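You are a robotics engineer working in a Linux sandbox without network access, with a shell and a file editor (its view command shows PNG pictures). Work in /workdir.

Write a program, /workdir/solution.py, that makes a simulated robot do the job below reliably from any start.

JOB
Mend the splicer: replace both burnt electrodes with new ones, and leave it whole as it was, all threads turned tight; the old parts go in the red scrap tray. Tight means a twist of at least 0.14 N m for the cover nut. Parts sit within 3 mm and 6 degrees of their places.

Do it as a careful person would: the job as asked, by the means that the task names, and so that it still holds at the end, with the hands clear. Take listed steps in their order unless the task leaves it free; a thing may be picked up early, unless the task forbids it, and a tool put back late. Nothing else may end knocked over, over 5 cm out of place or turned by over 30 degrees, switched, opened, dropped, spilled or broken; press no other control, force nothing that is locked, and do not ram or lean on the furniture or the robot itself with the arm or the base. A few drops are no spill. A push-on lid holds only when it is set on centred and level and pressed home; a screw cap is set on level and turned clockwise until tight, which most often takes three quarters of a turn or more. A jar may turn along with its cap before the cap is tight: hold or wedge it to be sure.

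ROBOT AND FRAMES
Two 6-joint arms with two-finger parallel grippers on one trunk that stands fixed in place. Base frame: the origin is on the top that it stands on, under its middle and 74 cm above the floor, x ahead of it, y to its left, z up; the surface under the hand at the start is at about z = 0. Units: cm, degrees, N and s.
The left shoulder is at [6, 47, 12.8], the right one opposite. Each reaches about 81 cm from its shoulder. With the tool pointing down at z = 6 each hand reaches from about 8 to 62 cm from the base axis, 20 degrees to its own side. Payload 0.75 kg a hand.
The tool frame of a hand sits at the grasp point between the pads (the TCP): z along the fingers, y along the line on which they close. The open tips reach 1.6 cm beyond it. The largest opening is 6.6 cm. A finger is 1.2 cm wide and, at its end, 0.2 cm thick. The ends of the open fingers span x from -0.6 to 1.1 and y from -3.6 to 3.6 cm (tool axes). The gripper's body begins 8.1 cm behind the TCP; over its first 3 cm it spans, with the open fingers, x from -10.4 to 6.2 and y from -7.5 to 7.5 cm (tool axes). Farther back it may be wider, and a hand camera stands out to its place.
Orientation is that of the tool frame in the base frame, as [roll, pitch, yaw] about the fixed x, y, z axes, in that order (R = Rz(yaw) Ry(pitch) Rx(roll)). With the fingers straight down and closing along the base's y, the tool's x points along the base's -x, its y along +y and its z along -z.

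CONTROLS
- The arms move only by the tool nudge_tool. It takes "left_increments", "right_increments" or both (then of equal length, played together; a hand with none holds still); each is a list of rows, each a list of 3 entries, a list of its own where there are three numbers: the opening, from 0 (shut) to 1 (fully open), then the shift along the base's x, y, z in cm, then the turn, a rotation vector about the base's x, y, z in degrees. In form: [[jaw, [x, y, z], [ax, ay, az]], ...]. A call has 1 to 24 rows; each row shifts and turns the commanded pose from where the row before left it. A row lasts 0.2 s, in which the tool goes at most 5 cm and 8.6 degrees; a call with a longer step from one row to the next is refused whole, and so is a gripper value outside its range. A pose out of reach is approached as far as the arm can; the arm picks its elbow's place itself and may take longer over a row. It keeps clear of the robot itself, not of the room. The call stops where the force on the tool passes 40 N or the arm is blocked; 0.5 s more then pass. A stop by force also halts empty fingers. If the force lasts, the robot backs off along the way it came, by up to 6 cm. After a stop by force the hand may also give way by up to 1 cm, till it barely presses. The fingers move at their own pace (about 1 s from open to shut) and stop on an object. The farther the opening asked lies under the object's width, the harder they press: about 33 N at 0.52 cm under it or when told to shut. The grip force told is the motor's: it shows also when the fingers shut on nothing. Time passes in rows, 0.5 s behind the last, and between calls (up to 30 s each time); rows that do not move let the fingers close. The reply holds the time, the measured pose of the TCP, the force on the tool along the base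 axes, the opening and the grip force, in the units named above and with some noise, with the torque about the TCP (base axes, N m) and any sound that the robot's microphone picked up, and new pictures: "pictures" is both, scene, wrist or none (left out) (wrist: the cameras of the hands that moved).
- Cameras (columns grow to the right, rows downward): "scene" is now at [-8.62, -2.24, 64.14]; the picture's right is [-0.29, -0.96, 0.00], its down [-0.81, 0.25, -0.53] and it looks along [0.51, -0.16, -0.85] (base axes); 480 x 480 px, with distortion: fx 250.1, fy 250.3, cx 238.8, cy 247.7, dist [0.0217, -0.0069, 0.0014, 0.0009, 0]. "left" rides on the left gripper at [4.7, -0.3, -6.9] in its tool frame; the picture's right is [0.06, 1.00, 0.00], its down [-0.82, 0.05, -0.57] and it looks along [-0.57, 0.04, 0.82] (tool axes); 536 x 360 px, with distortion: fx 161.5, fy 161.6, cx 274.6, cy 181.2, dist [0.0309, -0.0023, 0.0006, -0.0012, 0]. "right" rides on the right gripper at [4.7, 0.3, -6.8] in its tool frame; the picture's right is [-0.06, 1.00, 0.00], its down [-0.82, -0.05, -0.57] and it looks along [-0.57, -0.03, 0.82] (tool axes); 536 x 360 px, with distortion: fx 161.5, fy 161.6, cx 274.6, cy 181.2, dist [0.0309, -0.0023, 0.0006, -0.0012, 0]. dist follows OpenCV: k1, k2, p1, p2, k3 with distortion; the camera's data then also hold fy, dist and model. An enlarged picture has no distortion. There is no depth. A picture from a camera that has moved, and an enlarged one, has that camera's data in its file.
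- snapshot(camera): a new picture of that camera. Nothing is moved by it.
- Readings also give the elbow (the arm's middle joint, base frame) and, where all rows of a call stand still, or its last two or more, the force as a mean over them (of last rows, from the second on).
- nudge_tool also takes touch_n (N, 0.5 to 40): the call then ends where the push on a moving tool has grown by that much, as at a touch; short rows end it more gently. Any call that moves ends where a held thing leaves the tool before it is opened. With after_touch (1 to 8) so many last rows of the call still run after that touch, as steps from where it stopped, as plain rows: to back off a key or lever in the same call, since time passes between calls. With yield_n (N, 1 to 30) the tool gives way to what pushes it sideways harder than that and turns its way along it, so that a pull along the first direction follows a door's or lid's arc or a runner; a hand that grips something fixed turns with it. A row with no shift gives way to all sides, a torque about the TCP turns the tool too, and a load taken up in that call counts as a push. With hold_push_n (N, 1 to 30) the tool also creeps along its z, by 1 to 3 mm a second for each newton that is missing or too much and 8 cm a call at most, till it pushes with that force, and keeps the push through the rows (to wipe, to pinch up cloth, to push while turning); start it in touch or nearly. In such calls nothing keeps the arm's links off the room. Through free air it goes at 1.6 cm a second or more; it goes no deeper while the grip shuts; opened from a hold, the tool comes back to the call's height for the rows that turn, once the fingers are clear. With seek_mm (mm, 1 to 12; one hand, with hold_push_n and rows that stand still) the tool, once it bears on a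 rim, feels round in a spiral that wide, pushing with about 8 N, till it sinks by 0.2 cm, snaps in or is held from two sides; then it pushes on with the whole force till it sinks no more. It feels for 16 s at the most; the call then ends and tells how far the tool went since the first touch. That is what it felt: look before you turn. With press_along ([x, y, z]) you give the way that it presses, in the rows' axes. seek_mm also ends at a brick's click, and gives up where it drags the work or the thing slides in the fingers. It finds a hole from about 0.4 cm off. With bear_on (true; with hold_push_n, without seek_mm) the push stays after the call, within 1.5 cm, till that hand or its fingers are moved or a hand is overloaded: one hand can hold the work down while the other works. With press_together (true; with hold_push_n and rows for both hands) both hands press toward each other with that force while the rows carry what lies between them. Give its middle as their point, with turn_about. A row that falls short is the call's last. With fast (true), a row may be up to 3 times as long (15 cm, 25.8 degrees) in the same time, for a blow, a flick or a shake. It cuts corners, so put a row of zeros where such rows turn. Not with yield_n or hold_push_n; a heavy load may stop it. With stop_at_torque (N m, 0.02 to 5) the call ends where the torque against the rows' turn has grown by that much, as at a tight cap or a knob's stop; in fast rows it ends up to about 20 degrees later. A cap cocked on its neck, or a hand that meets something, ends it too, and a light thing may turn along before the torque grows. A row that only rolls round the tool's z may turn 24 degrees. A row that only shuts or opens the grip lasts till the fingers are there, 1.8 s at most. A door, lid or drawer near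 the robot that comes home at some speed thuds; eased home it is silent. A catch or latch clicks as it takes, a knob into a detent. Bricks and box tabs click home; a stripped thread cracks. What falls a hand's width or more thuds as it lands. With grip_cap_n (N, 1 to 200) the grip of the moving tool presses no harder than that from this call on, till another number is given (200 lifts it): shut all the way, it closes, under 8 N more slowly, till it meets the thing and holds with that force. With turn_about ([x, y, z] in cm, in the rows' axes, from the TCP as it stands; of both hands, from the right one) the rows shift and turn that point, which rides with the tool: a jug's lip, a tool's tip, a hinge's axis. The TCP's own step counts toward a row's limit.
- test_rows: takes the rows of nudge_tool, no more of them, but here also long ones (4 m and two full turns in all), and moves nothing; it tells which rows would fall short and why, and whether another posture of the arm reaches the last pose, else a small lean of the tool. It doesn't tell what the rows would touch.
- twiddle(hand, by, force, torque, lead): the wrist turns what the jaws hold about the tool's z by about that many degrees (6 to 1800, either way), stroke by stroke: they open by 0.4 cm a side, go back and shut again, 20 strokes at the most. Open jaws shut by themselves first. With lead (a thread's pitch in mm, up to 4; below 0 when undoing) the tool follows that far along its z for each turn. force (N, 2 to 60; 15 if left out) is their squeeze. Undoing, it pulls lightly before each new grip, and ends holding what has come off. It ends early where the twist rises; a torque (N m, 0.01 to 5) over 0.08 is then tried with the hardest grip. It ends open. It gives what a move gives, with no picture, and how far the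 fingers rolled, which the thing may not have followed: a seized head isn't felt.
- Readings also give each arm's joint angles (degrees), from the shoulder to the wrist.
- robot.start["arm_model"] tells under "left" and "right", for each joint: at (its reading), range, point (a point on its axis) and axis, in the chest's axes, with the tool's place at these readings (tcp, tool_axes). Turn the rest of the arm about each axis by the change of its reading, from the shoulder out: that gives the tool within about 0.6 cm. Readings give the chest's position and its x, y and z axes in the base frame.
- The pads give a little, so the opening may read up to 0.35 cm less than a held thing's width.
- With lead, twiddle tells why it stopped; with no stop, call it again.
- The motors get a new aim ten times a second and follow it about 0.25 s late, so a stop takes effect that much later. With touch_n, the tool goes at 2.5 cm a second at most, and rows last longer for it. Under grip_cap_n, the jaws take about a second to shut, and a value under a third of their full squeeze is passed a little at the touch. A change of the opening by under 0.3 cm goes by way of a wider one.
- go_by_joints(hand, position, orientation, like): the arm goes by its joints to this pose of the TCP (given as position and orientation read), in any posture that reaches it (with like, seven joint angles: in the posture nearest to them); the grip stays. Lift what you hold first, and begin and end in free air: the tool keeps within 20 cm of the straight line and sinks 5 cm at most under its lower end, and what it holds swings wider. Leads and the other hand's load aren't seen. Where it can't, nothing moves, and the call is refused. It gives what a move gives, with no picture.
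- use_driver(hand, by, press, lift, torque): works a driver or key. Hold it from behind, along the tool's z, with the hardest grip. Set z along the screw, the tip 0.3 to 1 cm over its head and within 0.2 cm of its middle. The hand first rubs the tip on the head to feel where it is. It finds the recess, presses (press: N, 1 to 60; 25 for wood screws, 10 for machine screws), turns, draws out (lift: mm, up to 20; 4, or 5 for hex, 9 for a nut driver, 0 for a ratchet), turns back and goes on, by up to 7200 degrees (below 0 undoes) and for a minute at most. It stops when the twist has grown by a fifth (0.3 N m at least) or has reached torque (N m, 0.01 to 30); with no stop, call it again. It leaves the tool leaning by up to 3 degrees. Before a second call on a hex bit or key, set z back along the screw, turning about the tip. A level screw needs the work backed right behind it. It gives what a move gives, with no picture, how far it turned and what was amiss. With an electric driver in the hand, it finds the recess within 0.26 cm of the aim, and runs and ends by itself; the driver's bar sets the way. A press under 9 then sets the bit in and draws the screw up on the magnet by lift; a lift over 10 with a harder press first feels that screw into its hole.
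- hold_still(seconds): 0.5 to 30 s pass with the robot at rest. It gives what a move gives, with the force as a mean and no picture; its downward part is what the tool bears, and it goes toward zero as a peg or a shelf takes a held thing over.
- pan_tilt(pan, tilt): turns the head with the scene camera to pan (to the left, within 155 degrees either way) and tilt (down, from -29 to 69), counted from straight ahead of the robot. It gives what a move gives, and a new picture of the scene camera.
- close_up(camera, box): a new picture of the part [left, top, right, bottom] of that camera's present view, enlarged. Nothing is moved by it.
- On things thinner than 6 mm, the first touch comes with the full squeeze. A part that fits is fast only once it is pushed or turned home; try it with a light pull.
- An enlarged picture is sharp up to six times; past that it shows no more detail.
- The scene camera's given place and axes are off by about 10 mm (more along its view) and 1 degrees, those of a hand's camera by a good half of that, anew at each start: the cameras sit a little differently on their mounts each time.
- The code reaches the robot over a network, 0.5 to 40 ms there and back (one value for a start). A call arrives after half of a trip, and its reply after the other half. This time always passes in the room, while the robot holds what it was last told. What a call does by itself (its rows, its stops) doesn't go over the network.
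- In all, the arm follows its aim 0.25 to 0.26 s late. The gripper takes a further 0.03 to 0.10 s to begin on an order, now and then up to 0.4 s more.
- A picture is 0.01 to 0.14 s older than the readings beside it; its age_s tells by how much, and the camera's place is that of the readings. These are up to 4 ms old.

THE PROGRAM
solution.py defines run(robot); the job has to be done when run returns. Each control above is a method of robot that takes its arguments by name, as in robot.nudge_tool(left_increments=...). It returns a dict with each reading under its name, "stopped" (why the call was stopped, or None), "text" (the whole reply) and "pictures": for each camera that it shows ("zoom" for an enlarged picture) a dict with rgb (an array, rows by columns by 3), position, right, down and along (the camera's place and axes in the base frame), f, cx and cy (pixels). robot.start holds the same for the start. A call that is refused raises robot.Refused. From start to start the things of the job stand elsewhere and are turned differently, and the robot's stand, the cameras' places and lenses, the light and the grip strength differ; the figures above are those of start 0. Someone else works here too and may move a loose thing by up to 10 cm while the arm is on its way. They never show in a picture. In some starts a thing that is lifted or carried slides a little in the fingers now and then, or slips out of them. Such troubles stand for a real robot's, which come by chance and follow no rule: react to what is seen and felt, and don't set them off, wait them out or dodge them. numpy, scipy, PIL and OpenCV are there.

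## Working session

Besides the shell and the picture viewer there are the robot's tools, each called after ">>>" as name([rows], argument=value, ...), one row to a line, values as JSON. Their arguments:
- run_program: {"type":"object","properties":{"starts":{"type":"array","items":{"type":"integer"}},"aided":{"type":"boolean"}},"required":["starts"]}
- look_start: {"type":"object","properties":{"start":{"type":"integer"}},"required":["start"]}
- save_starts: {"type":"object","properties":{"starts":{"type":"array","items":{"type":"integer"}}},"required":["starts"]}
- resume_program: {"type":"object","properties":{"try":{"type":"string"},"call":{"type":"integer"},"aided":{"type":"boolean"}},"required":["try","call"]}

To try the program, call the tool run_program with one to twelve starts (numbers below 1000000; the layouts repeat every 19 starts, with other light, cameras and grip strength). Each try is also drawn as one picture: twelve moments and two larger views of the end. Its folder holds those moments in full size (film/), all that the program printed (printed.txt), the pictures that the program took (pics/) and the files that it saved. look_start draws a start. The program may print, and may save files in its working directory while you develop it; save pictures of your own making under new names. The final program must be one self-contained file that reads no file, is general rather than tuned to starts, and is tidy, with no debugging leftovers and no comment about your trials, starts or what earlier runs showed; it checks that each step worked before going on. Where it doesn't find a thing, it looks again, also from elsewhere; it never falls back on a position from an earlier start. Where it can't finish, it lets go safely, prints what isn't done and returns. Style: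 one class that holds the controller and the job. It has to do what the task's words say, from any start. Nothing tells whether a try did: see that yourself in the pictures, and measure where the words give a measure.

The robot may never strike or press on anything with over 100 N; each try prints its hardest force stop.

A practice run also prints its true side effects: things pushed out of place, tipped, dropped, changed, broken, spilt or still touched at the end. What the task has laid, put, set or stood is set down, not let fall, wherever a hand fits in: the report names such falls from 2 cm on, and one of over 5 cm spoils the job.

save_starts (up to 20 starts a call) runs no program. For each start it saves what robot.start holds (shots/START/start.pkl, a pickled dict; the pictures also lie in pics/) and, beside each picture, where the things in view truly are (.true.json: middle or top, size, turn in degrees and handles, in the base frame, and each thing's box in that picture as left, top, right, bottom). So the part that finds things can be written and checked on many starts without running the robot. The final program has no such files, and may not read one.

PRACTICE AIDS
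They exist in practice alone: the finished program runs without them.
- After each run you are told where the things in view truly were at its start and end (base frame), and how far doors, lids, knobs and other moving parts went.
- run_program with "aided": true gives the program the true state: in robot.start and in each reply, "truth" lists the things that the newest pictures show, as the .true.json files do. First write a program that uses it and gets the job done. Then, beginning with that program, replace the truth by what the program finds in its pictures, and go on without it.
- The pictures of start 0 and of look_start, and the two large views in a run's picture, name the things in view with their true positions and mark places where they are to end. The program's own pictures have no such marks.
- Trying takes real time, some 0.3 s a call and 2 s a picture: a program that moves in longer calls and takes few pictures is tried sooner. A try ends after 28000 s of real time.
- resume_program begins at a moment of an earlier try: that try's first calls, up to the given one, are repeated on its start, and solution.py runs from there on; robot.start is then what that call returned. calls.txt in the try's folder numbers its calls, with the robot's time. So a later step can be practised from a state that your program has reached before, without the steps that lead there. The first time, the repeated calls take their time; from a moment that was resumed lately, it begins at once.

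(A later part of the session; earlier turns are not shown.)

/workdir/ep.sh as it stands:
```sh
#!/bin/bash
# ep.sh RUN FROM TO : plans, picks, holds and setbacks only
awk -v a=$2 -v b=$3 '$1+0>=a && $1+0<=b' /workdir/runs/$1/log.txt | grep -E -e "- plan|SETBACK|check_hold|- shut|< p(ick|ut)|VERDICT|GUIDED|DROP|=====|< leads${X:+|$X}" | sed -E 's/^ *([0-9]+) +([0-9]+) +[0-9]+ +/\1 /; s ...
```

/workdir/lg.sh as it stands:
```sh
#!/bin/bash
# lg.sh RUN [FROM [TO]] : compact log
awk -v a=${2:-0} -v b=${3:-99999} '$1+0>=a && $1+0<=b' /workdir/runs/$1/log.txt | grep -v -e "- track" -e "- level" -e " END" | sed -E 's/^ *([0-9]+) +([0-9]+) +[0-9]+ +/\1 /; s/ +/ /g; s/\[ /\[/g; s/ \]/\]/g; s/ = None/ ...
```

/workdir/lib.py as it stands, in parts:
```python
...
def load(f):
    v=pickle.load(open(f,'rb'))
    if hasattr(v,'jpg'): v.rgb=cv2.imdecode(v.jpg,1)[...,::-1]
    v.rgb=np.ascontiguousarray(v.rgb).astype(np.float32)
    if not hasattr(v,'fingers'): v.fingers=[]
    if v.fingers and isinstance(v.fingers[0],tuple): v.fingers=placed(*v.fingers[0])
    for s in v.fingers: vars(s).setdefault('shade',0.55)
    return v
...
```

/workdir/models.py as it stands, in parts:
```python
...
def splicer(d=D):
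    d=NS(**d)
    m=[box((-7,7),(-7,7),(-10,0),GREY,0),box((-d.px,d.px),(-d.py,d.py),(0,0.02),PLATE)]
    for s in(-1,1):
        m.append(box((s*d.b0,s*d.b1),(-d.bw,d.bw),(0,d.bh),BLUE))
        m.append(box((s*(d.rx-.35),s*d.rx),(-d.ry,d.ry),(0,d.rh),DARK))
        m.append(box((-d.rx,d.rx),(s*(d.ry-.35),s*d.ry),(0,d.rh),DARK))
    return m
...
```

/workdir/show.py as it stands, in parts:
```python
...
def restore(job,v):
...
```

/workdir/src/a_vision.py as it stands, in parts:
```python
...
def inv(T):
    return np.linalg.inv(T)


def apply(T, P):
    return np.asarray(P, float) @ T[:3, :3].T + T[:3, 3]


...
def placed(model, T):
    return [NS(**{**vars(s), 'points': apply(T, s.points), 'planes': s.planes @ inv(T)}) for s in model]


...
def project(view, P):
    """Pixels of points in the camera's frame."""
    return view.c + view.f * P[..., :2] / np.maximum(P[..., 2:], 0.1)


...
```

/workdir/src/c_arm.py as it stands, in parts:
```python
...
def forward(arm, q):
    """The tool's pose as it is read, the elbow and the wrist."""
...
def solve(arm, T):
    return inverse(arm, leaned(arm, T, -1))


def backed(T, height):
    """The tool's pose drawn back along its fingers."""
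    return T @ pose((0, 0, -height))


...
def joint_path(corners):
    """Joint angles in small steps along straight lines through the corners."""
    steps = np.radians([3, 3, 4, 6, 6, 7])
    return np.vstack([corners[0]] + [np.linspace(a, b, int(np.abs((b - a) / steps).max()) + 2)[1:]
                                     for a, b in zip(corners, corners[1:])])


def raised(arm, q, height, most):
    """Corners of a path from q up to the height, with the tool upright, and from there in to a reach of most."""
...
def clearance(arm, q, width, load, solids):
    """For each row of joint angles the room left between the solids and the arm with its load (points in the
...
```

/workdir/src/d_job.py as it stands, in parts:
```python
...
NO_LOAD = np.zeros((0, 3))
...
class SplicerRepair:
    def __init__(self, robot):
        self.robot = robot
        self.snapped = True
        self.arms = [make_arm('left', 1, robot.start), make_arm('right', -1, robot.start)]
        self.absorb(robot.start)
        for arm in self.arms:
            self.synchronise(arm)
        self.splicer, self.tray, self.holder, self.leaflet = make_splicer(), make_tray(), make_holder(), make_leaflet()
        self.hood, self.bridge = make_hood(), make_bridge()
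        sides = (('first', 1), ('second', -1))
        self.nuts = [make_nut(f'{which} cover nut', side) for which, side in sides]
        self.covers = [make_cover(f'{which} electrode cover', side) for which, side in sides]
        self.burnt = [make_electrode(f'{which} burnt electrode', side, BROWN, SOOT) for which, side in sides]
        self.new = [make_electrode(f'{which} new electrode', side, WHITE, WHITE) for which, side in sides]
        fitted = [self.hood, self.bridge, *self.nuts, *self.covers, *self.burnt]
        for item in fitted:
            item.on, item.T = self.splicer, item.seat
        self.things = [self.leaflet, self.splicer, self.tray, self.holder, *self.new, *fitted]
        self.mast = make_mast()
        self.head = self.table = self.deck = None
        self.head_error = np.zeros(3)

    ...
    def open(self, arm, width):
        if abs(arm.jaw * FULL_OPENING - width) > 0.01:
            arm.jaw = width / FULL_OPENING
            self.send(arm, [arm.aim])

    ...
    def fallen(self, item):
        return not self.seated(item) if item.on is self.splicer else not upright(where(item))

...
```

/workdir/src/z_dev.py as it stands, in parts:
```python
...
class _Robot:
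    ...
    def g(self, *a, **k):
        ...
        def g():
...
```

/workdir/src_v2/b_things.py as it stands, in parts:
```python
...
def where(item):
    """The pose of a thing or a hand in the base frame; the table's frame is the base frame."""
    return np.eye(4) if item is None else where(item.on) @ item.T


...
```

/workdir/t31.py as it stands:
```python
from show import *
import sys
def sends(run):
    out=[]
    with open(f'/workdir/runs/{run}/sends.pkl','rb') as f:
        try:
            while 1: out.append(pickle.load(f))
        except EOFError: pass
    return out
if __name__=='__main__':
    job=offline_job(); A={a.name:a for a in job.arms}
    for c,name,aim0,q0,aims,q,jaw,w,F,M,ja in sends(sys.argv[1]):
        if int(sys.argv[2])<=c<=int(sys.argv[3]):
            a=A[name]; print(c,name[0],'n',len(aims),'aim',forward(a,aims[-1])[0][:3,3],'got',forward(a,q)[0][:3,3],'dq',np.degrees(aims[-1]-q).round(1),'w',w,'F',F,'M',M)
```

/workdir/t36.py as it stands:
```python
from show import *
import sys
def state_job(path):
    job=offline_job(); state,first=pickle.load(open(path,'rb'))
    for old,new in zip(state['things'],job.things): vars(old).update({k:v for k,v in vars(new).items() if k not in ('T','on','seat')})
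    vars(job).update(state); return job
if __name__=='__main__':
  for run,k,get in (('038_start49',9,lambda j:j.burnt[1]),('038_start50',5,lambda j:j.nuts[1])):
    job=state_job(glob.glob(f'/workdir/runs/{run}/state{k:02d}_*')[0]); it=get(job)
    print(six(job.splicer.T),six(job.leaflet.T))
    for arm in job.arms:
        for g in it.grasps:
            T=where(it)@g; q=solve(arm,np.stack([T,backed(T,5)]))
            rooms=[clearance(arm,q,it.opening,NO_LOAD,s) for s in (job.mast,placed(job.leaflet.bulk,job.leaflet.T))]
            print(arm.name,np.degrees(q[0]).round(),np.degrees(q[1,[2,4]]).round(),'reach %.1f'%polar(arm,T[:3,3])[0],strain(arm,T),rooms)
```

```bash
cd /workdir; sed -n 1395,1402p runs/043_start62/calls.txt | cut -c1-400; python3 - <<'EOF'
from t31 import *
for s in sends('043_start62'):
    if 1393<=s[0]<=1402: print(s[0],np.degrees(s[4][-1]).round(1),np.degrees(s[5]).round(1),s[10])
for n in (732,733,734):
    v=load(f'runs/043_start62/v/{n}.pkl'); print(n,[(t['name'][-6:],t['centre'],t['yaw'],t['tilt']) for t in v.truth or [] if 'centre' in t])
EOF
python3 show.py 043_start62 732 733 734 c=3 w=600
```

```text
1395 2070.3 s nudge_tool
1396 2071.0 s nudge_tool
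1397 2073.5 s nudge_tool
1398 2073.5 s close_up
1399 2075.3 s nudge_tool
1400 2076.2 s go_by_joints
1401 2078.3 s nudge_tool
1402 2078.4 s test_rows
1393 [-75.4  26.3  68.2  -1.9  84.9 -43.8] [-75.4  26.4  69.6  -1.9  84.2 -43.5] [75.4, 26.4, 0.0, 69.6, 2.0, 84.2, 43.5]
1394 [-75.4  26.3  69.9  -1.9  83.6 -43.7] [-75.4  26.5  70.2  -2.   83.6 -43.5] [75.4, 26.5, 0.0, 70.3, 2.0, 83.6, 43.4]
1395 [-75.4  25.5  69.7  -2.   83.6 -43.5] [-75.4  26.5  70.4  -1.9  83.3 -43.5] [75.4, 26.5, 0.0, 70.5, 2.0, 83.3, 43.4]
1396 [-75.4  25.5  69.9  -1.9  83.3 -43.5] [-75.4  26.5  70.5  -1.9  83.1 -43.5] [75.4, 26.5, 0.0, 70.5, 2.0, 83.2, 43.4]
1397 [-75.4  25.5  69.9  -1.9  83.3 150. ] [-79.2  26.3  70.3  -3.6  83.7 148. ] [79.3, 26.3, 0.0, 70.3, 3.5, 83.7, -148.0]
1400 [-75.4  26.5  67.4  -1.7  86.1 151.6] [-79.3  26.8  69.   -3.4  85.9 150.9] [79.3, 26.8, 0.0, 69.1, 3.4, 85.8, -151.0]
1401 [-79.1  26.6  58.5  -3.4  95.8 150.4] [-79.1  27.1  59.3  -3.5  95.5 150.4] [79.2, 27.0, 0.0, 59.4, 3.4, 95.4, -150.5]
732 [('r body', [17.4, 3.2, 6.3], -34.0, 0), ('ctrode', [8.6, -35.0, 0.6], 145.0, 0), (' cover', [16.0, 1.0, 10.9], -34.0, 0), ('ctrode', [-1.8, -35.9, 0.6], 145.0, 0), (' cover', [19.0, 5.5, 10.9], -34.0, 0), ('bridge', [2.4, 16.9, 0.5], -4.0, 0), ('er nut', [17.5, 0.0, 12.6], -34.0, 0), ('er nut', [26.3, 20.6, 1.1], -102.0, 70), ('d hood', [13.7, 32.1, 2.9], 29.0, 162), ('ctrode', [16.5, 1.7, 10.6], -34.0, 0), ('ctrode', [18.5, 4.8, 10.6], 146.0, 0), ('p tray', [20.0, -19.0, 1.3], 3.0, 0), ('eaflet', [41.4, -14.1, 13.3], -90.0, 0), ('holder', [6.0, -23.5, 0.5], -90.0, 0)]
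733 [('r body', [17.4, 3.2, 6.3], -34.0, 0), ('ctrode', [8.6, -35.0, 0.6], 145.0, 0), (' cover', [16.0, 1.0, 10.9], -34.0, 0), ('ctrode', [-1.8, -35.9, 0.6], 145.0, 0), (' cover', [19.0, 5.5, 10.9], -34.0, 0), ('bridge', [2.4, 16.9, 0.5], -4.0, 0), ('er nut', [17.5, 0.0, 12.6], -34.0, 0), ('er nut', [26.3, 20.6, 1.1], -102.0, 70), ('d hood', [13.7, 32.1, 2.9], 29.0, 162), ('ctrode', [16.5, 1.7, 10.6], -34.0, 0), ('ctrode', [18.5, 4.8, 10.6], 146.0, 0), ('p tray', [20.0, -19.0, 1.3], 3.0, 0), ('eaflet', [41.4, -14.1, 13.3], -90.0, 0), ('holder', [6.0, -23.5, 0.5], -90.0, 0)]
734 [('r body', [17.5, 3.0, 6.4], -33.0, 1), ('ctrode', [8.6, -35.0, 0.6], 145.0, 0), (' cover', [16.1, 0.8, 10.9], -35.0, 1), ('ctrode', [-1.8, -35.9, 0.6], 145.0, 0), (' cover', [19.1, 5.2, 10.9], -33.0, 1), ('bridge', [2.4, 16.9, 0.5], -4.0, 0), ('er nut', [17.6, -0.2, 12.7], -48.0, 1), ('er nut', [26.3, 20.6, 1.1], -102.0, 70), ('d hood', [13.7, 32.1, 2.9], 29.0, 162), ('ctrode', [18.6, 4.6, 10.7], 147.0, 1), ('p tray', [20.0, -19.0, 1.3], 3.0, 0), ('holder', [6.0, -23.5, 0.5], -90.0, 0), ('eaflet', [41.4, -14.1, 13.3], -90.0, 0)]
732 splicer (1.0, 0.4, 0.8, 4.0) was 0.56 now 0.58 [ 17.47   3.25   9.8   -0.58  -0.7  -31.36] 975
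732 second cover nut (0.25, 0.2, 1.5, 3.0) was 0.91 now 0.92 [ 17.58  -0.12  11.28   0.14   0.48 -31.82] 91
733 splicer (0.2, 0.2, 0.7, 1.5) was 0.85 now 0.84 [ 17.2    3.35  10.19   1.     0.02 -31.16] 945
733 second cover nut (0.25, 0.2, 1.5, 3.0) was 0.76 now 0.76 [ 17.58  -0.    11.36   0.4    0.69 -31.71] 94
734 splicer (0.2, 0.2, 0.7, 1.5) was 0.82 now 0.82 [ 17.27   3.27  10.31   0.5    0.3  -30.65] 1029
/workdir/pics/m28.png
```

View /workdir/pics/m28.png

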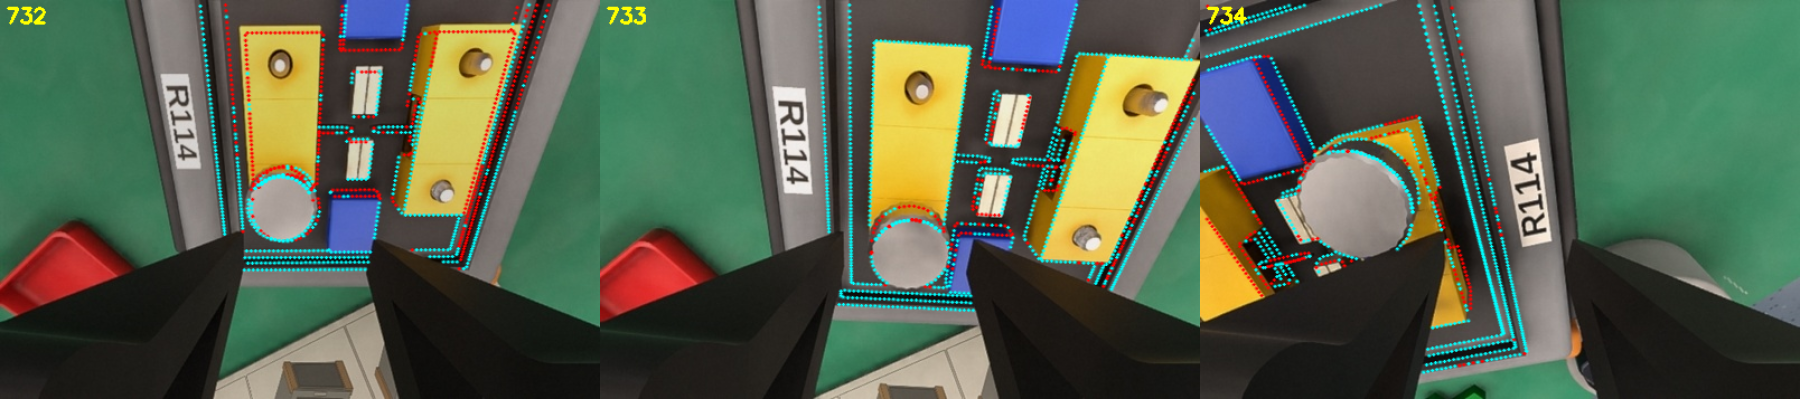

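```bash
cd /workdir; W=170 ./lg.sh 043_start62 1300 1386 | grep -E "splicer|recover|SETBACK|plan" | tail -22; W=170 ./lg.sh 043_start61 520 562 | grep -v -e "> find" -e "< find" -e "survey" | tail -32
```

```text
1309 - plan first cover nut None = 
1316 SETBACK in pick first cover nut : the first cover nut is not where it was
1316 > recover first cover nut
1322 > find None splicer [18.42 3.43 8.19] 14
1337 match v711 splicer q 0.96 d 0.3 [18.5 3.42 8.03 0.03 -0.36 -35.38] shift [0.08 0. -0.16]
1355 match v725 splicer q 0.30 d 9.3 [17.76 5.36 9.09 -0.57 -0.08 -35.42] shift [-0.66 1.94 0.9]
1367 - plan first cover nut None = 
1374 SETBACK in pick first cover nut : the first cover nut is not where it was
1380 match v731 splicer q 0.96 d 0.4 [18.5 3.42 8.03 0.04 -0.4 -35.4] shift [0.08 0. -0.17]
1382 - plan second cover nut None = 
520 match v169 splicer q 0.88 d 0.0 [16.56 5.47 10.07 -0.09 -0.01 -76.44] shift [0. -0.01 0.01]
521 - settle left [14.55 2.86 12.79 0. 0. 131.3] (0, 0, np.float64(1.6)) calls 1 err [-0.01 0.03 -0.04]
523 - shut left second cover nut g2.1 w 2.04 tw 0.05 q5 149.1 lag 0.42 z 14.44
524 - roll left -150 = True w 2.04 tw -0.04 q5 -149.7 lag -0.28 z 14.50
526 - comes_off left = 0.00 
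529 - roll left 150 = True w 3.34 tw 0.01 q5 149.4 lag 0.62 z 14.52
530 match v170 splicer q 0.89 d 0.0 [16.57 5.48 10.07 -0.01 -0.06 -76.43] shift [0.01 0.01 -0.]
530 - settle left [14.56 2.88 12.87 0. 0. 131.3] (0, 0, np.float64(1.6)) calls 0 err [-0.03 0.05 -0.05]
532 - shut left second cover nut g2.1 w 2.04 tw -0.03 q5 149.4 lag -0.06 z 14.53
533 - roll left -150 = True w 2.04 tw -0.01 q5 -149.9 lag -0.09 z 14.61
535 - comes_off left = 0.00 
538 - roll left 150 = True w 3.34 tw 0.00 q5 149.2 lag 0.76 z 14.64
539 match v171 splicer q 0.89 d 0.0 [16.54 5.49 10.1 -0.04 0.02 -76.4] shift [-0.03 -0. 0.02]
541 - settle left [14.54 2.88 12.98 0. 0. 131.3] (0, 0, np.float64(1.6)) calls 2 err [0. -0. -0.09]
543 - shut left second cover nut g2.1 w 2.04 tw 0.01 q5 149.3 lag 0.06 z 14.69
544 - roll left -150 = True w 2.04 tw -0.06 q5 -149.5 lag -0.55 z 14.77
546 - comes_off left = 0.00 
549 - roll left 150 = True w 3.36 tw -0.02 q5 149.2 lag 0.78 z 14.78
550 match v172 splicer q 0.89 d 0.1 [16.57 5.49 10.08 0.06 0.12 -76.35] shift [0.03 0.01 -0.02]
552 - settle left [14.58 2.87 13. 0. 0. 131.6] (0, 0, np.float64(1.6)) calls 2 err [0.01 0.04 -0.04]
554 - shut left second cover nut g2.1 w 2.04 tw 0.00 q5 148.8 lag -0.05 z 14.67
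555 - roll left -150 = True w 2.02 tw 0.00 q5 -149.4 lag -0.59 z 14.67
557 - comes_off left = 0.45 
559 SETBACK in pick second cover nut : the second cover nut slid out of the fingers
559 > recover second cover nut
```

```bash
cd /workdir; python3 t31.py 043_start61 554 560 | cut -c1-170; python3 - <<'EOF'
from t31 import *
for n in list(range(168,175))+[200,205]:
    v=load(f'runs/043_start61/v/{n}.pkl'); print(n,[(t['name'][-6:],t['centre'],t['yaw'],t['tilt']) for t in v.truth or [] if 'centre' in t and t['name'][-3:] in ('nut','ody')])
EOF
./ep.sh 043_start61 559 900 | head -30; grep -E "^ *(55[0-9]|82[0-9]|83[0-2]) .*(SOUND|STOP)" runs/043_start61/log.txt | cut -c1-200
for r in runs/043_start*; do echo $r $(grep -E "< find.*= True on None .* " $r/log.txt | head -1 | cut -c30-110) $(grep -B1 "chart v" $r/log.txt | grep match | awk '{print}' | sed -E 's/.* d [0-9.]+ \[ *//; s/\].*//' | awk '{printf "%s ", $3}' | cut -c1-50); done
```

```text
554 l n 1 aim [14.41  2.89 15.62] got [14.42  3.08 14.66] dq [-0.1 -0.9 -0.5 -0.  -0.1 -0.1] w 2.04 F [0.4, -2.1, -0.9] M [0.12, -0.06, 0.0]
555 l n 14 aim [14.41  2.89 15.62] got [14.41  3.04 14.66] dq [-0.  -0.9 -0.5  0.   0.  -0.6] w 2.02 F [1.8, -8.7, 4.8] M [0.32, 0.01, 0.0]
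556 l n 1 aim [14.44  2.87 15.66] got [14.41  3.04 14.66] dq [-0.  -0.9 -0.6  0.1  0.1  0.2] w 2.02 F [2.3, -8.5, 5.5] M [0.32, -0.03, -0.01]
557 l n 2 aim [14.43  2.95 16.71] got [14.45  2.93 15.11] dq [-0.1 -1.8 -0.4  0.1  0.3 -0.1] w 2.02 F [2.8, -12.6, 1.7] M [0.27, 0.04, -0.02]
558 l n 4 aim [14.48  2.77 17.82] got [14.42  2.93 15.87] dq [ 0.1 -1.6 -1.3 -0.   0.7  0.1] w 2.02 F [0.4, -2.4, -5.2] M [-0.26, -0.01, 0.0]
559 l n 7 aim [14.4   3.05 21.87] got [14.4   3.09 20.04] dq [-0.  -1.5 -1.2  0.1  0.4 -0. ] w 0.0 F [-0.1, -1.4, -4.5] M [-0.23, -0.03, -0.01]
560 l n 1 aim [14.4   3.08 21.88] got [14.41  3.08 20.1 ] dq [-0.  -1.6 -1.   0.   0.3 -0. ] w 1.2 F [0.3, -2.1, -3.7] M [-0.03, 0.03, -0.01]
168 [('r body', [16.2, 5.2, 6.3], -75.0, 0), ('er nut', [14.2, 2.8, 12.8], 160.0, 0), ('er nut', [26.9, 28.8, 0.9], 141.0, 0)]
169 [('r body', [16.2, 5.2, 6.3], -75.0, 0), ('er nut', [14.2, 2.8, 12.8], 100.0, 0), ('er nut', [26.9, 28.8, 0.9], 141.0, 0)]
170 [('r body', [16.2, 5.2, 6.3], -75.0, 0), ('er nut', [14.2, 2.8, 12.9], 38.0, 0), ('er nut', [26.9, 28.8, 0.9], 141.0, 0)]
171 [('r body', [16.2, 5.2, 6.3], -75.0, 0), ('er nut', [14.2, 2.8, 13.0], -24.0, 0), ('er nut', [26.9, 28.8, 0.9], 141.0, 0)]
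172 [('r body', [16.2, 5.2, 6.3], -75.0, 0), ('er nut', [14.2, 2.8, 13.1], -85.0, 0), ('er nut', [26.9, 28.8, 0.9], 141.0, 0)]
173 [('r body', [16.2, 5.2, 6.3], -75.0, 0), ('er nut', [17.9, -4.8, 1.1], -153.0, 90), ('er nut', [26.9, 28.8, 0.9], 141.0, 0)]
174 [('r body', [16.2, 5.2, 6.3], -75.0, 0), ('er nut', [17.9, -4.8, 1.1], -153.0, 90), ('er nut', [26.9, 28.8, 0.9], 141.0, 0)]
200 [('r body', [16.2, 5.2, 6.3], -75.0, 0), ('er nut', [17.9, -4.8, 1.1], -153.0, 90), ('er nut', [26.9, 28.8, 0.9], 141.0, 0)]
205 [('r body', [16.2, 5.2, 6.3], -75.0, 0), ('er nut', [17.9, -4.8, 1.1], -153.0, 90), ('er nut', [26.9, 28.8, 0.9], 141.0, 0)]
559 SB pick: the cover nut slid out of the fingers
583 < leads = [0.4 -3.6 1.7] [1.8 -2.7 1.7] 
669 SB plan: there is no way to take the cover nut to its place
702 < leads = [0.4 -3.6 1.7] [1.8 -2.7 1.7] 
716 - plan cover nut None = way(right cost 10.3 grasp [-0.3 -0 1.1 -77.5 14.1 -148.9] to None [0 -13 0 -10 -10 -90]) 
729 SB shut: the fingers did not get hold of the cover nut
763 < leads = [0.4 -3.6 1.7] [1.8 -2.7 1.7] 
776 - plan cover nut None = way(right cost 11.7 grasp [-0.3 -0 1.1 -61.9 15.9 -157] to None [0 -13 0 -1 -1 -90]) 
780 < pick = False 
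782 - plan cover nut None = way(right cost 13.1 grasp [-0.3 0 1.1 -64.5 16.1 -156.1] to None [24 -28 0 -2 -2 -90]) 
799 < pick = False 
801 - plan cover nut None = way(right cost 9.8 grasp [-0.3 0 1.1 61.4 15.8 157.2] to None [24 -28 0 -1 -1 -90]) 
823 SB shut: the fingers did not get hold of the cover nut
826 SB follow: the right hand did not get to where it was sent
828 SB follow: the right arm was stopped: it fell short
832 SB follow: the right arm was stopped: it fell short
runs/043_start47 e on None [ 17.24 -3.17 9.49 0.02 0.6 -57.49] 8.89 9.37 9.36 9.19 9.22 9.27 9.26 9.29 9.33 9.33
runs/043_start50 e on None [ 40.75 -14.46 8.99 -0.8 -0.21 -78.34] 8.89 9.71 9.39 9.39 9.39 9.39 9.49 9.48 9.46 9.47
runs/043_start51 e on None [ 22.16 4.68 10.13 0.13 -1.24 -82.27] 10.15 10.72 10.7 10.68 10.72 10.69 10.75 10.74 10.
runs/043_start57 e on None [ 17.07 3.29 9.55 0.83 -1.17 -88.9 ] 8.99 8.23 8.2 8.24 8.2 8.26 8.22 8.22 8.23 8.22 8.
runs/043_start58 e on None [ 19.44 -7.75 9.96 0.59 -0.84 -98.86] 9.47 10.07 10.07 10.07 10.07 10.08 10.04 10.05 10.
runs/043_start59 e on None [ 15.81 -2.75 9.88 0.39 -1.18 -86.92] 10.11 10.33 10.34 10.32 10.35 10.37 10.38 10.38 10
runs/043_start60 e on None [ 15.19 -6.19 9.49 -0.75 0.04 -97.12] 9.01 8.77 8.74 8.75 8.78 8.79 8.79 8.82 8.81 8.81
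runs/043_start61 e on None [ 15.85 5.66 9.61 0.66 -0.45 -74.76] 9.11 8.97 8.97 8.94 8.96 8.99 8.99 8.99
runs/043_start62 e on None [ 16.72 2.45 9.7 0.76 0.13 -35.28] 8.58 8.02 8.02 8.02 8. 8.02 8.01 8.01 8.08 8.13 8.
runs/043_start63 e on None [ 17.01 -5.51 9.52 0.68 0.05 -101.51] 9.31 9.77 9.77 9.77 9.77 9.77 9.79 9.77 9.77 9.76
runs/043_start64 e on None [19.83 -9.06 9.07 0.21 0.32 73.64] 8.72 8.87 8.78 8.88 8.84 8.85 8.85 8.85 8.86 8.88
runs/043_start67 e on None [ 24.34 8.03 10.18 0.64 -0.86 -91.13] 10.2 10.95 10.37 10.97 10.33 10.77 10.33 10.96 10.
```

```bash
cd /workdir; W=190 ./lg.sh 043_start61 583 840 | grep -v -e "survey" -e "test_rows" | grep -v -E "find None (splicer|scrap|el holder|.*new el|wind|mirror|first cover)" | grep -v "^[0-9]* < find = True on None" | head -90
```

```text
583 match v190 splicer q 0.91 d 0.1 [16.69 5.26 8.99 -0.11 -0.33 -74.88] shift [-0.01 -0. -0.]
583 chart v190
583 < leads = [0.4 -3.6 1.7] [1.8 -2.7 1.7] 
583 > find None second cover nut [23.52 -4.24 0.] 75 [0.4 -3.6 1.7] [1.8 -2.7 1.7]
591 < find = True on el holder [1.97 -2.03 1.72 67.8 -70.48 69.35]
595 > find right second cover nut [-0.9 -25.6 1.98] 18 [0.4 -3.6 1.7] [1.8 -2.7 1.7]
596 match v199 splicer q 0.00 d 0.0 [16.7 5.27 8.99 -0.25 -0.19 -74.88] shift [0. 0. 0.]
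599 < find = True on el holder [0.4 -2.61 1.68 125.34 -1.06 127.41]
669 SETBACK in plan second cover nut None : there is no way to take the second cover nut to its place
669 > recover second cover nut
701 > search second cover nut
701 > leads second cover nut
702 match v230 splicer q 0.91 d 0.1 [16.69 5.27 8.99 -0.11 -0.34 -74.88] shift [-0.01 -0. 0.]
702 chart v230
702 < leads = [0.4 -3.6 1.7] [1.8 -2.7 1.7] 
702 > find None second cover nut [23.52 -4.24 0.] 75 [0.4 -3.6 1.7] [1.8 -2.7 1.7]
708 < find = True on el holder [-1.09 -2.02 1.67 66.76 -71.12 68.15]
712 > find right second cover nut [-0.89 -22.55 1.98] 18 [0.4 -3.6 1.7] [1.8 -2.7 1.7]
713 match v237 splicer q 0.10 d 2.7 [17.13 4.09 8.59 -0.27 0.02 -75.81] shift [0.43 -1.18 -0.4]
714 < find = True on el holder [-1.24 -1.54 1.26 47.94 -54.56 74.24]
716 - plan second cover nut None = 
716 > pick second cover nut
719 - travel right [-2.53 -22.45 5.62 17.86 1.46 -169.89] 
720 match v239 el holder q 1.00 d 10.1 [-0.22 -21.73 -0.08 0.06 1.7 -90.24] shift [-1.36 1.88 0.63]
720 match v239 second cover nut q 0.88 d 1.2 [-1.84 -20.52 1.52 0.35 -72.2 -2.81] shift [-0.11 -0.01 0.29]
722 match v240 second cover nut q 0.97 d 0.6 [-2.07 -20.42 1.64 1.72 -76.63 -1.65] shift [-0.23 0.1 0.12]
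723 - settle right [-3.66 -20.53 2.83 31.51 3.51 -162.56] calls 1 err [-0.01 -0.01 0.06]
727 - lower right [-3.19 -20.41 1.62 31.51 3.51 -162.56] 0.50 = 0.02 calls 4 err [0.01 -0.01 0.]
727 - settle right [-3.19 -20.41 1.62 31.51 3.51 -162.56] calls 0 err [0.01 -0.01 0.]
729 SETBACK in shut right second cover nut g2.1 : the fingers did not get hold of the second cover nut
729 > recover second cover nut
762 > search second cover nut
762 > leads second cover nut
763 match v268 splicer q 0.91 d 0.1 [16.69 5.26 8.99 -0.12 -0.34 -74.88] shift [-0.01 -0. 0.]
763 chart v268
763 < leads = [0.4 -3.6 1.7] [1.8 -2.7 1.7] 
763 > find None second cover nut [23.52 -4.24 0.] 75 [0.4 -3.6 1.7] [1.8 -2.7 1.7]
766 < find = True on el holder [-3.48 -1.98 1.65 68.49 -70.38 69.66]
771 > find right second cover nut [-0.85 -20.15 2.03] 18 [0.4 -3.6 1.7] [1.8 -2.7 1.7]
772 match v272 splicer q 0.12 d 0.5 [17.21 5.11 9.01 -0.15 -0.25 -73.37] shift [0.51 -0.16 0.02]
774 < find = True on el holder [1.25 -2.67 1.4 50.77 -53.17 78.35]
776 - plan second cover nut None = 
776 > pick second cover nut
779 - travel right [-4.61 -25.35 5.43 34.57 4.26 -162.61] 
780 match v275 el holder q 0.86 d 11.2 [-0.72 -21.6 -0.33 0.83 2.1 -89.6] shift [-1.85 2. 0.35]
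780 match v275 second cover nut q 0.58 d 0.5 [-3.01 -22.84 1.2 -0.22 -68.93 -0.81] shift [0.35 0.07 0.13]
780 < pick = False 
782 - plan second cover nut None = 
782 > pick second cover nut
784 - travel right [-6.1 -23.35 5.9 34.57 4.68 -162.41] 
785 match v276 el holder q 1.00 d 2.0 [-0.8 -21.6 -0.22 -0.28 2.9 -89.73] shift [-0.08 -0.01 0.11]
785 match v276 second cover nut q 0.47 d 0.5 [-3.11 -22.76 1.57 0.59 -72.89 0.38] shift [-0.05 0.08 0.21]
785 > find right second cover nut [-3.06 -22.84 1.36] 13
799 < find = True on el holder [-3.39 -0.57 1.15 93. -10.96 145.46]
799 < pick = False 
801 - plan second cover nut None = 
801 > pick second cover nut
803 - travel right [-2.38 -21.19 5.79 23.98 15.34 -112.64] 
804 match v291 el holder q 1.00 d 3.2 [-0.94 -21.85 0.2 -1.56 3.49 -89.5] shift [-0.14 -0.25 0.42]
804 match v291 second cover nut q 0.54 d 6.0 [-1.68 -19.42 1.84 57.48 -56.63 71.52] shift [-0.21 -0.92 0.39]
806 match v292 second cover nut q 0.88 d 3.8 [-2.02 -19.63 2.3 70.88 -64.55 68.89] shift [-0.34 -0.22 0.46]
812 - settle right [-2.09 -21.66 2.91 37.43 38.48 -97.94] calls 6 err [0.16 -0.06 -0.12]
816 - lower right [-1.98 -20.71 2.02 37.43 38.48 -97.94] 0.50 = -0.06 calls 4 err [0.01 -0.05 0.04]
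821 - settle right [-1.98 -20.71 2.02 37.43 38.48 -97.94] calls 5 err [0.01 -0.08 -0.05]
823 SETBACK in shut right second cover nut g2.1 : the fingers did not get hold of the second cover nut
823 > recover second cover nut
826 SETBACK in follow right (7, 6) 0.45 : the right hand did not get to where it was sent
826 > recover second cover nut
828 SETBACK in follow right (7, 6) 0.45 : the right arm was stopped: it fell short
828 GIVEUP take off the second cover nut the right arm was stopped: it fell short
832 SETBACK in follow right (4, 6) 0.45 : the right arm was stopped: it fell short
```

```bash
cd /workdir; grep -H -E "VERDICT" runs/043_start*/log.txt | grep -v " ok err" | sed -E 's/runs.043_start//; s/.log.txt: */ /; s/ +/ /g; s/electrode/el/; s/(first|second) //' | awk '{$3="";$4="";print}' | cut -c1-170; echo; grep -H GIVEUP runs/043_start*/log.txt | sed -E 's/runs.043_start//; s/.log.txt: */ /; s/ +/ /g; s/electrode/el/g; s/(first|second) //g' | awk '{$3="";$4="";print}' | cut -c1-150
```

```text
50 274   VERDICT wind hood NONE err 15.2 [ 36.09 -18.34 2.88] tilt 0 true ([31.0, -32.7, 2.9], 180, -179.0)
50 341   VERDICT wind hood WRONG err 19.8 [ 34.33 -14.89 10.79] tilt 19 true ([31.0, -32.7, 2.9], 180, -179.0)
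50 482   VERDICT wind hood NONE err 1.3 [ 30.97 -32.65 4.17] tilt 1 true ([31.0, -32.7, 2.9], 180, -179.0)
50 894   VERDICT cover nut WRONG err 17.8 [35.34 -8.38 11.33] tilt 107 true ([41.7, -21.5, 1.1], 90, -2.0)
50 938   VERDICT cover nut WRONG err 16.2 [ 35.41 -10.34 11.04] tilt 106 true ([41.7, -21.5, 1.1], 90, -2.0)
51 903   VERDICT el cover WRONG err 19.8 [22.23 9.5 11.93] tilt 17 true ([20.7, 26.6, 2.1], 30, -89.0)
51 1015   VERDICT el cover WRONG err 19.9 [22.23 9.39 11.87] tilt 18 true ([20.7, 26.6, 2.1], 30, -89.0)
51 1138   VERDICT el cover WRONG err 19.6 [22.64 9.75 12.01] tilt 17 true ([20.7, 26.6, 2.1], 30, -89.0)
51 1187   VERDICT el cover WRONG err 20.2 [22.22 8.7 11.37] tilt 153 true ([20.7, 26.6, 2.1], 30, -89.0)
57 487   VERDICT cover nut WRONG err 14.5 [19.34 -0.56 9.94] tilt 102 true ([18.7, 10.9, 1.1], 90, 179.0)
57 528   VERDICT cover nut WRONG err 14.0 [16.43 0.83 10.58] tilt 108 true ([18.7, 10.9, 1.1], 90, 179.0)
57 570   VERDICT cover nut WRONG err 15.3 [17.27 -1.53 9.86] tilt 101 true ([18.7, 10.9, 1.1], 90, 179.0)
57 610   VERDICT cover nut WRONG err 13.8 [18.72 0.56 10.31] tilt 75 true ([18.7, 10.9, 1.1], 90, 179.0)
57 656   VERDICT cover nut WRONG err 16.4 [17.44 -1.73 11.51] tilt 76 true ([18.7, 10.9, 1.1], 90, 179.0)
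57 694   VERDICT cover nut WRONG err 14.0 [17.13 0.77 10.66] tilt 73 true ([18.7, 10.9, 1.1], 90, 179.0)
57 736   VERDICT cover nut WRONG err 15.6 [16.64 -1.58 10.19] tilt 106 true ([18.7, 10.9, 1.1], 90, 179.0)
58 241   VERDICT wind hood NONE err 14.4 [ 17.72 -14.54 2.88] tilt 0 true ([9.2, -26.1, 3.5], 169, 81.0)
58 321   VERDICT wind hood WRONG err 18.3 [ 13.21 -10.43 12. ] tilt 7 true ([9.2, -26.1, 3.5], 169, 81.0)
58 487   VERDICT wind hood NONE err 1.4 [ 10.54 -26.05 3.2 ] tilt 0 true ([9.2, -26.1, 3.5], 169, 81.0)
58 657   VERDICT wind hood NONE err 1.5 [ 10.39 -26.94 3.03] tilt 0 true ([9.2, -26.1, 3.5], 169, 81.0)
59 1167   VERDICT el cover WRONG err 2.1 [ 49.99 -52.15 1.43] tilt 1 true ([48.0, -52.1, 0.9], 0, -87.0)
60 491   VERDICT cover nut WRONG err 17.6 [12.02 -1.83 11.22] tilt 107 true ([8.1, -15.6, 0.9], 0, -4.0)
62 240   VERDICT wind hood WRONG err 34.0 [14.45 -4.14 11.19] tilt 14 true ([15.5, 28.8, 2.9], 162, 28.0)
62 940   VERDICT cover nut WRONG err 48.4 [ 4.84 -23.66 0.94] tilt 67 true ([17.3, 23.1, 1.1], 90, -168.0)
62 1014   VERDICT cover nut WRONG err 49.2 [ 4.82 -23.77 0.96] tilt 67 true ([18.0, 23.6, 1.0], 66, -165.0)
62 1108   VERDICT cover nut WRONG err 49.2 [ 4.77 -23.68 0.98] tilt 67 true ([26.3, 20.6, 1.1], 70, -102.0)
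62 1193   VERDICT cover nut WRONG err 46.5 [ 5.59 -21.05 0.89] tilt 67 true ([26.3, 20.6, 1.1], 70, -102.0)
62 1241   VERDICT cover nut WRONG err 50.7 [ 8.44 -26.9 0.88] tilt 90 true ([26.3, 20.6, 1.1], 70, -102.0)
62 1299   VERDICT cover nut WRONG err 46.2 [ 7.11 -21.46 0.95] tilt 90 true ([26.3, 20.6, 1.1], 70, -102.0)
62 1357   VERDICT cover nut WRONG err 49.4 [ 4.39 -23.68 0.97] tilt 67 true ([26.3, 20.6, 1.1], 70, -102.0)
63 207   VERDICT wind hood WRONG err 19.4 [14.93 -6.21 13.27] tilt 26 true ([15.4, -23.6, 4.6], 20, 154.0)
63 347   VERDICT wind hood WRONG err 20.7 [16.23 -4.84 13.32] tilt 12 true ([15.4, -23.6, 4.6], 20, 154.0)
63 507   VERDICT wind hood NONE err 2.8 [ 14.67 -21.33 3.18] tilt 0 true ([15.4, -23.6, 4.6], 20, 154.0)
63 650   VERDICT wind hood WRONG err 19.9 [15.01 -5.62 13.12] tilt 25 true ([15.4, -23.6, 4.6], 20, 154.0)
63 808   VERDICT wind hood NONE err 2.8 [ 14.65 -21.34 3.21] tilt 0 true ([15.4, -23.6, 4.6], 20, 154.0)
63 1153   VERDICT cover nut WRONG err 1.9 [ 31.56 -38.03 0.52] tilt 0 true ([33.1, -39.1, 0.9], 0, -7.0)
64 704   VERDICT el cover WRONG err 5.6 [ 38.8 -40.58 0.7 ] tilt 180 true ([35.7, -41.5, 5.3], 0, -154.0)
64 752   VERDICT el cover WRONG err 5.8 [ 39.43 -40.73 0.95] tilt 90 true ([35.7, -41.5, 5.3], 0, -154.0)

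47 1119   GIVEUP scrap the burnt el too many setbacks
50 620   GIVEUP take off the wind hood too many setbacks
50 2004   GIVEUP scrap the burnt el too many setbacks
50 2566   GIVEUP fit the new el the new el does not stay in its place
50 3004   GIVEUP fit the new el the new el does not stay in its place
50 3771   GIVEUP put back the cover nut the cover nut does not stay in its place
51 831   GIVEUP take off the cover nut too many setbacks
51 1271   GIVEUP take off the el cover too many setbacks
57 744   GIVEUP take off the cover nut too many setbacks
57 1230   GIVEUP scrap the burnt el too many setbacks
58 672   GIVEUP take off the wind hood too many setbacks
58 954   GIVEUP take off the mirror bridge too many setbacks
58 1960   GIVEUP fit the new el too many setbacks
58 2861   GIVEUP put back the cover nut too many setbacks
59 1019   GIVEUP fit the new el too many setbacks
60 356   GIVEUP take off the mirror bridge too many setbacks
61 828   GIVEUP take off the cover nut the right arm was stopped: it fell short
62 775   GIVEUP take off the wind hood too many setbacks
62 1374   GIVEUP take off the cover nut too many setbacks
62 2310   GIVEUP fit the new el too many setbacks
62 3154   GIVEUP put back the mirror bridge too many setbacks
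63 826   GIVEUP take off the wind hood too many setbacks
63 1860   GIVEUP fit the new el too many setbacks
64 338   GIVEUP take off the mirror bridge too many setbacks
67 995   GIVEUP take off the cover nut too many setbacks
67 1285   GIVEUP take off the el cover too many setbacks
```

```bash
cd /workdir; grep -H -E "VERDICT" runs/043_start*/log.txt | sed -E 's/runs.043_start//; s/.log.txt: */ /; s/ +/ /g; s/electrode/el/; s/(first|second) //' | awk '{$3="";$4="";print}' | sed -E 's/VERDICT //; s/err ([0-9.-]+) \[[^]]*\]/\1/; s/ +/ /g' | awk '{k=$1 $3 $4; if(k!=p) print; p=k}' | cut -c1-110; grep -l "slid out\|left the tool" runs/0[34]*/log.txt | tr '\n' ' '
```

```text
47 253 cover nut ok 0.5 tilt 3 true ([20.8, -4.4, 13.1], 0, -120.0)
47 722 burnt el ok 0.2 tilt 0 true ([14.6, -15.0, 0.6], 180, -121.0)
47 1328 el cover ok 1.4 tilt 1 true ([47.9, -51.9, 0.9], 0, -180.0)
50 274 wind hood NONE 15.2 tilt 0 true ([31.0, -32.7, 2.9], 180, -179.0)
50 720 mirror bridge ok 0.9 tilt 0 true ([46.3, -26.6, 0.5], 0, 37.0)
50 894 cover nut WRONG 17.8 tilt 107 true ([41.7, -21.5, 1.1], 90, -2.0)
50 1190 el cover ok 0.3 tilt 1 true ([43.5, -12.8, 10.9], 0, 103.0)
50 1294 burnt el ok 0.4 tilt 88 true ([37.4, -16.0, 11.6], 90, -95.0)
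51 421 cover nut ok 0.5 tilt 0 true ([22.8, 20.0, 0.9], 0, 179.0)
51 903 el cover WRONG 19.8 tilt 17 true ([20.7, 26.6, 2.1], 30, -89.0)
57 159 mirror bridge ok 0.5 tilt 0 true ([15.4, 14.5, 0.5], 0, -86.0)
57 323 cover nut ok 0.8 tilt 3 true ([20.6, 1.4, 12.6], 0, -161.0)
57 815 el cover ok 0.7 tilt 180 true ([16.2, 15.0, 0.9], 180, 90.0)
57 1031 burnt el ok -1.0 tilt 0 true None
58 241 wind hood NONE 14.4 tilt 0 true ([9.2, -26.1, 3.5], 169, 81.0)
58 733 mirror bridge ok 0.8 tilt 0 true ([30.3, -29.7, 0.5], 0, -96.0)
58 1080 cover nut ok 0.7 tilt 0 true ([1.8, -17.2, 0.9], 0, 167.0)
58 1398 el cover ok 1.2 tilt 1 true ([32.8, -37.0, 1.9], 1, -94.0)
59 132 wind hood ok 1.4 tilt 1 true ([33.4, -31.2, 2.9], 0, -152.0)
59 1079 new el ok 0.9 tilt 0 true ([11.6, -15.8, 0.6], 0, -78.0)
59 1167 el cover WRONG 2.1 tilt 1 true ([48.0, -52.1, 0.9], 0, -87.0)
59 1488 cover nut ok 1.1 tilt 4 true ([13.1, -5.4, 13.1], 0, 54.0)
59 1655 mirror bridge ok 1.8 tilt 1 true ([48.2, -43.3, 0.5], 0, -86.0)
59 1764 wind hood ok 1.0 tilt 0 true ([15.8, -3.7, 13.0], 0, -90.0)
60 491 cover nut WRONG 17.6 tilt 107 true ([8.1, -15.6, 0.9], 0, -4.0)
60 1299 el cover ok 1.0 tilt 0 true ([9.0, -23.7, 0.9], 0, 95.0)
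61 106 wind hood ok 1.4 tilt 0 true ([17.3, 22.9, 2.9], 0, -85.0)
62 240 wind hood WRONG 34.0 tilt 14 true ([15.5, 28.8, 2.9], 162, 28.0)
62 940 cover nut WRONG 48.4 tilt 67 true ([17.3, 23.1, 1.1], 90, -168.0)
63 207 wind hood WRONG 19.4 tilt 26 true ([15.4, -23.6, 4.6], 20, 154.0)
63 888 mirror bridge ok 1.7 tilt 0 true ([27.7, -25.6, 0.5], 0, -36.0)
63 1153 cover nut WRONG 1.9 tilt 0 true ([33.1, -39.1, 0.9], 0, -7.0)
63 1259 el cover ok 1.4 tilt 10 true ([18.5, -12.1, 10.7], 11, -101.0)
63 1493 burnt el ok 1.4 tilt 26 true ([20.9, -11.4, 11.3], 31, 82.0)
64 704 el cover WRONG 5.6 tilt 180 true ([35.7, -41.5, 5.3], 0, -154.0)
67 133 wind hood ok 1.1 tilt 1 true ([23.5, 24.2, 3.4], 5, 114.0)
67 249 mirror bridge ok 1.3 tilt 1 true ([32.1, 50.4, 0.5], 0, 81.0)
runs/038_start40/log.txt runs/038_start42/log.txt runs/038_start43/log.txt runs/038_start47/log.txt runs/042_start47/log.txt runs/042_start50/log.txt runs/043_start50/log.txt runs/043_start51/log.txt runs/043_start61/log.txt 
```

```bash
cd /workdir; grep -H -E "SETBACK.*(slid out|left the tool|not seen in the fingers)" runs/0[34]*/log.txt | sed -E 's/runs.//; s/.log.txt: */ /; s/ +/ /g; s/way\([^)]*\)//; s/electrode/el/g; s/(first|second) //g' | cut -c1-170; grep -il -E "slid|slip" runs/0[34]*/printed.txt | head; ls runs/043_start61
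```

```text
038_start40 1017 1399 1866 SETBACK in follow right (35, 6) : the right arm was stopped: stopped in row 16 (right hand): the held thing left the tool; the commanded pose i
038_start40 1107 1503 2005 SETBACK in pick  wind hood : the wind hood slid out of the fingers
038_start42 98 144 263 SETBACK in pick  mirror bridge : the mirror bridge slid out of the fingers
038_start43 418 583 794 SETBACK in follow right (34, 6) : the right arm was stopped: stopped in row 15 (right hand): the held thing left the tool; the commanded pose is n
038_start47 378 528 763 SETBACK in follow right (4, 6) 0.45 : the right arm was stopped: stopped in row 5 (right hand): the held thing left the tool; the commanded pose i
042_start47 1000 1411 1915 SETBACK in roll right -58.28 : the right arm was stopped: stopped in row 1 (right hand): the held thing left the tool; the commanded pose is no
042_start47 1053 1476 2012 SETBACK in roll right -150 : the right arm was stopped: stopped in row 14 (right hand): the held thing left the tool; the commanded pose is now
042_start47 1107 1545 2122 SETBACK in unscrew right cover nut : the right arm was stopped: stopped in row 1 (right hand): the held thing left the tool; the commanded pose
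042_start50 195 256 378 SETBACK in follow right (27, 6) : the right arm was stopped: stopped in row 22 (right hand): the held thing left the tool; the commanded pose is n
043_start50 68 83 196 SETBACK in pick  wind hood : the wind hood slid out of the fingers
043_start50 648 847 1707 SETBACK in follow right (5, 6) 0.45 : the right arm was stopped: stopped in row 6 (right hand): the held thing left the tool; the commanded pose 
043_start50 2033 2316 5213 SETBACK in shut left new el g1.6 : the left arm was stopped: stopped in row 1 (left hand): the held thing left the tool; the commanded pose is 
043_start50 2596 3066 6132 SETBACK in follow left (42, 6) : the left arm was stopped: stopped in row 24 (left hand): the held thing left the tool; the commanded pose is n
043_start50 2659 3159 6267 SETBACK in check_hold left v949 new el : the new el is not seen in the fingers
043_start50 2663 3168 6274 SETBACK in follow left (45, 6) : the left arm was stopped: stopped in row 23 (left hand): the held thing left the tool; the commanded pose is n
043_start51 200 262 605 SETBACK in follow left (23, 6) : the left arm was stopped: stopped in row 23 (left hand): the held thing left the tool; the commanded pose is now 
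043_start61 559 704 1216 SETBACK in pick  cover nut : the cover nut slid out of the fingers
043_start62 1719 2555 5669 SETBACK in check_hold right v814 burnt el : the burnt el is not seen in the fingers
runs/038_start40/printed.txt
runs/038_start42/printed.txt
calls.txt
film
film.png
log.txt
pics
printed.txt
sends.pkl
solution.py
state01_59.pkl
state02_138.pkl
state03_143.pkl
state04_334.pkl
state05_474.pkl
v
```

```bash
cd /workdir; cat > t53.py <<'EOF'
from t36 import *
job=state_job('runs/043_start50/state10_2006.pkl'); it=job.new[0]
v=load('runs/043_start50/v/868.pkl'); restore(job,v)
L,R=job.arms; g=it.grasps[1]
R.q=solve(R,R.home); R.T=R.home
end=solve(R,backed(where(it)@g.T,5))
groups={'mast':job.mast,'leaf':placed(job.leaflet.bulk,job.leaflet.T),'spl':placed(job.splicer.bulk,job.splicer.T)}
for height,most in product((0,22,26,30,34),(60,44,32)):
    corners=[R.q, *raised(R, R.q, height, most), *raised(R, end, height, most)[::-1], end]
    path=joint_path(corners)
    out=[]
    for k,s in groups.items():
        room=clearance(R,path,2.3,NO_LOAD,s); i=room.argmin(); out.append('%s %.1f@%s'%(k,room[i],forward(R,path[i])[0][:3,3].round()))
    print(height,most,len(corners),*out)
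EOF
python3 t53.py
```

```text
0 60 6 mast 1.6@[ 6. 11.  7.] leaf -2.7@[22.  5. 14.] spl 6.2@[29. -0. 18.]
0 44 6 mast 0.8@[ 6. -3.  7.] leaf -4.7@[15. -5. 11.] spl 4.8@[ 26. -11.  16.]
0 32 6 mast 1.5@[6. 3. 9.] leaf -5.2@[ 13. -15.  10.] spl 6.1@[ 28. -22.  18.]
22 60 4 mast 1.6@[ 6. 11.  7.] leaf -2.8@[14.  9. 10.] spl 4.4@[31. -3. 17.]
22 44 5 mast 1.6@[ 6. 11.  7.] leaf -0.7@[ 6.  5. 14.] spl 11.9@[ 23. -11.  26.]
22 32 5 mast 1.4@[ 6. 10.  8.] leaf -1.2@[ 6.  3. 13.] spl 12.9@[ 20. -19.  25.]
26 60 4 mast 1.6@[ 6. 11.  7.] leaf -2.8@[14.  9. 10.] spl 4.4@[31. -3. 17.]
26 44 5 mast 1.6@[ 6. 11.  7.] leaf -0.7@[ 6.  5. 16.] spl 14.3@[ 6. 10.  9.]
26 32 5 mast 1.6@[ 6. 10.  8.] leaf -0.8@[ 6.  3. 15.] spl 14.3@[ 6. 10.  8.]
30 60 4 mast 1.6@[ 6. 11.  7.] leaf -2.8@[14.  9. 10.] spl 4.4@[31. -3. 17.]
30 44 5 mast 1.6@[ 6. 11.  7.] leaf -0.7@[ 6.  8. 15.] spl 14.3@[ 6. 11.  7.]
30 32 5 mast 1.6@[ 6. 11.  7.] leaf -0.7@[ 6.  4. 16.] spl 14.3@[ 6. 11.  7.]
34 60 4 mast 1.6@[ 6. 11.  7.] leaf -2.8@[14.  9. 10.] spl 4.7@[31. -2. 17.]
34 44 4 mast 1.6@[ 6. 11.  7.] leaf -2.8@[14.  9. 10.] spl 4.7@[31. -2. 17.]
34 32 5 mast 1.6@[ 6. 11.  7.] leaf -0.7@[ 6.  7. 14.] spl 14.3@[ 6. 11.  7.]
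```

```bash
cd /workdir; cat > t54.py <<'EOF'
from show import *
# hand views of fallen nuts
out=[]
for run in sorted(glob.glob('runs/043_start*')):
    for f in sorted(glob.glob(run+'/v/*.pkl'),key=lambda f:(len(f),f)):
        if 'fits' in f: continue
        d=pickle.load(open(f,'rb'))
        if not d.arm or not d.truth: continue
        for t in d.truth:
            if 'centre' in t and t['tilt']>15 and t['name'] in ('cover nut','burnt electrode','new electrode'):
                P=apply(inv(d.T),t['centre']); uv=project(d,P)
                if 0<P[2]<19 and (uv>30).all() and (uv<d.size-30).all(): out.append((f,t['name'],t['centre'],t['tilt'],t['yaw'],uv,d.f/P[2],d.arm[2]))
pickle.dump(out,open('/workdir/fallen.pk','wb')); print(len(out))
import collections
print(collections.Counter((o[0].split('/')[1][-2:],o[1],o[3]) for o in out))
EOF
time python3 t54.py
```

```text
297
Counter({('47', 'burnt electrode', 180): 72, ('51', 'cover nut', 180): 36, ('58', 'cover nut', 180): 36, ('50', 'cover nut', 180): 34, ('50', 'new electrode', 180): 25, ('62', 'cover nut', 70): 24, ('58', 'cover nut', 179): 13, ('50', 'burnt electrode', 180): 11, ('50', 'cover nut', 179): 7, ('50', 'new electrode', 179): 5, ('51', 'cover nut', 179): 5, ('57', 'cover nut', 90): 4, ('63', 'burnt electrode', 31): 4, ('50', 'cover nut', 90): 2, ('50', 'burnt electrode', 90): 2, ('50', 'new electrode', 178): 2, ('51', 'cover nut', 150): 2, ('62', 'cover nut', 66): 2, ('50', 'cover nut', 147): 1, ('50', 'burnt electrode', 168): 1, ('50', 'burnt electrode', 179): 1, ('50', 'burnt electrode', 25): 1, ('50', 'cover nut', 157): 1, ('50', 'cover nut', 148): 1, ('51', 'cover nut', 176): 1, ('62', 'cover nut', 90): 1, ('62', 'cover nut', 68): 1, ('62', 'cover nut', 76): 1, ('62', 'cover nut', 99): 1})
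real	0m6.189s
user	0m2.993s
sys	0m1.174s
```

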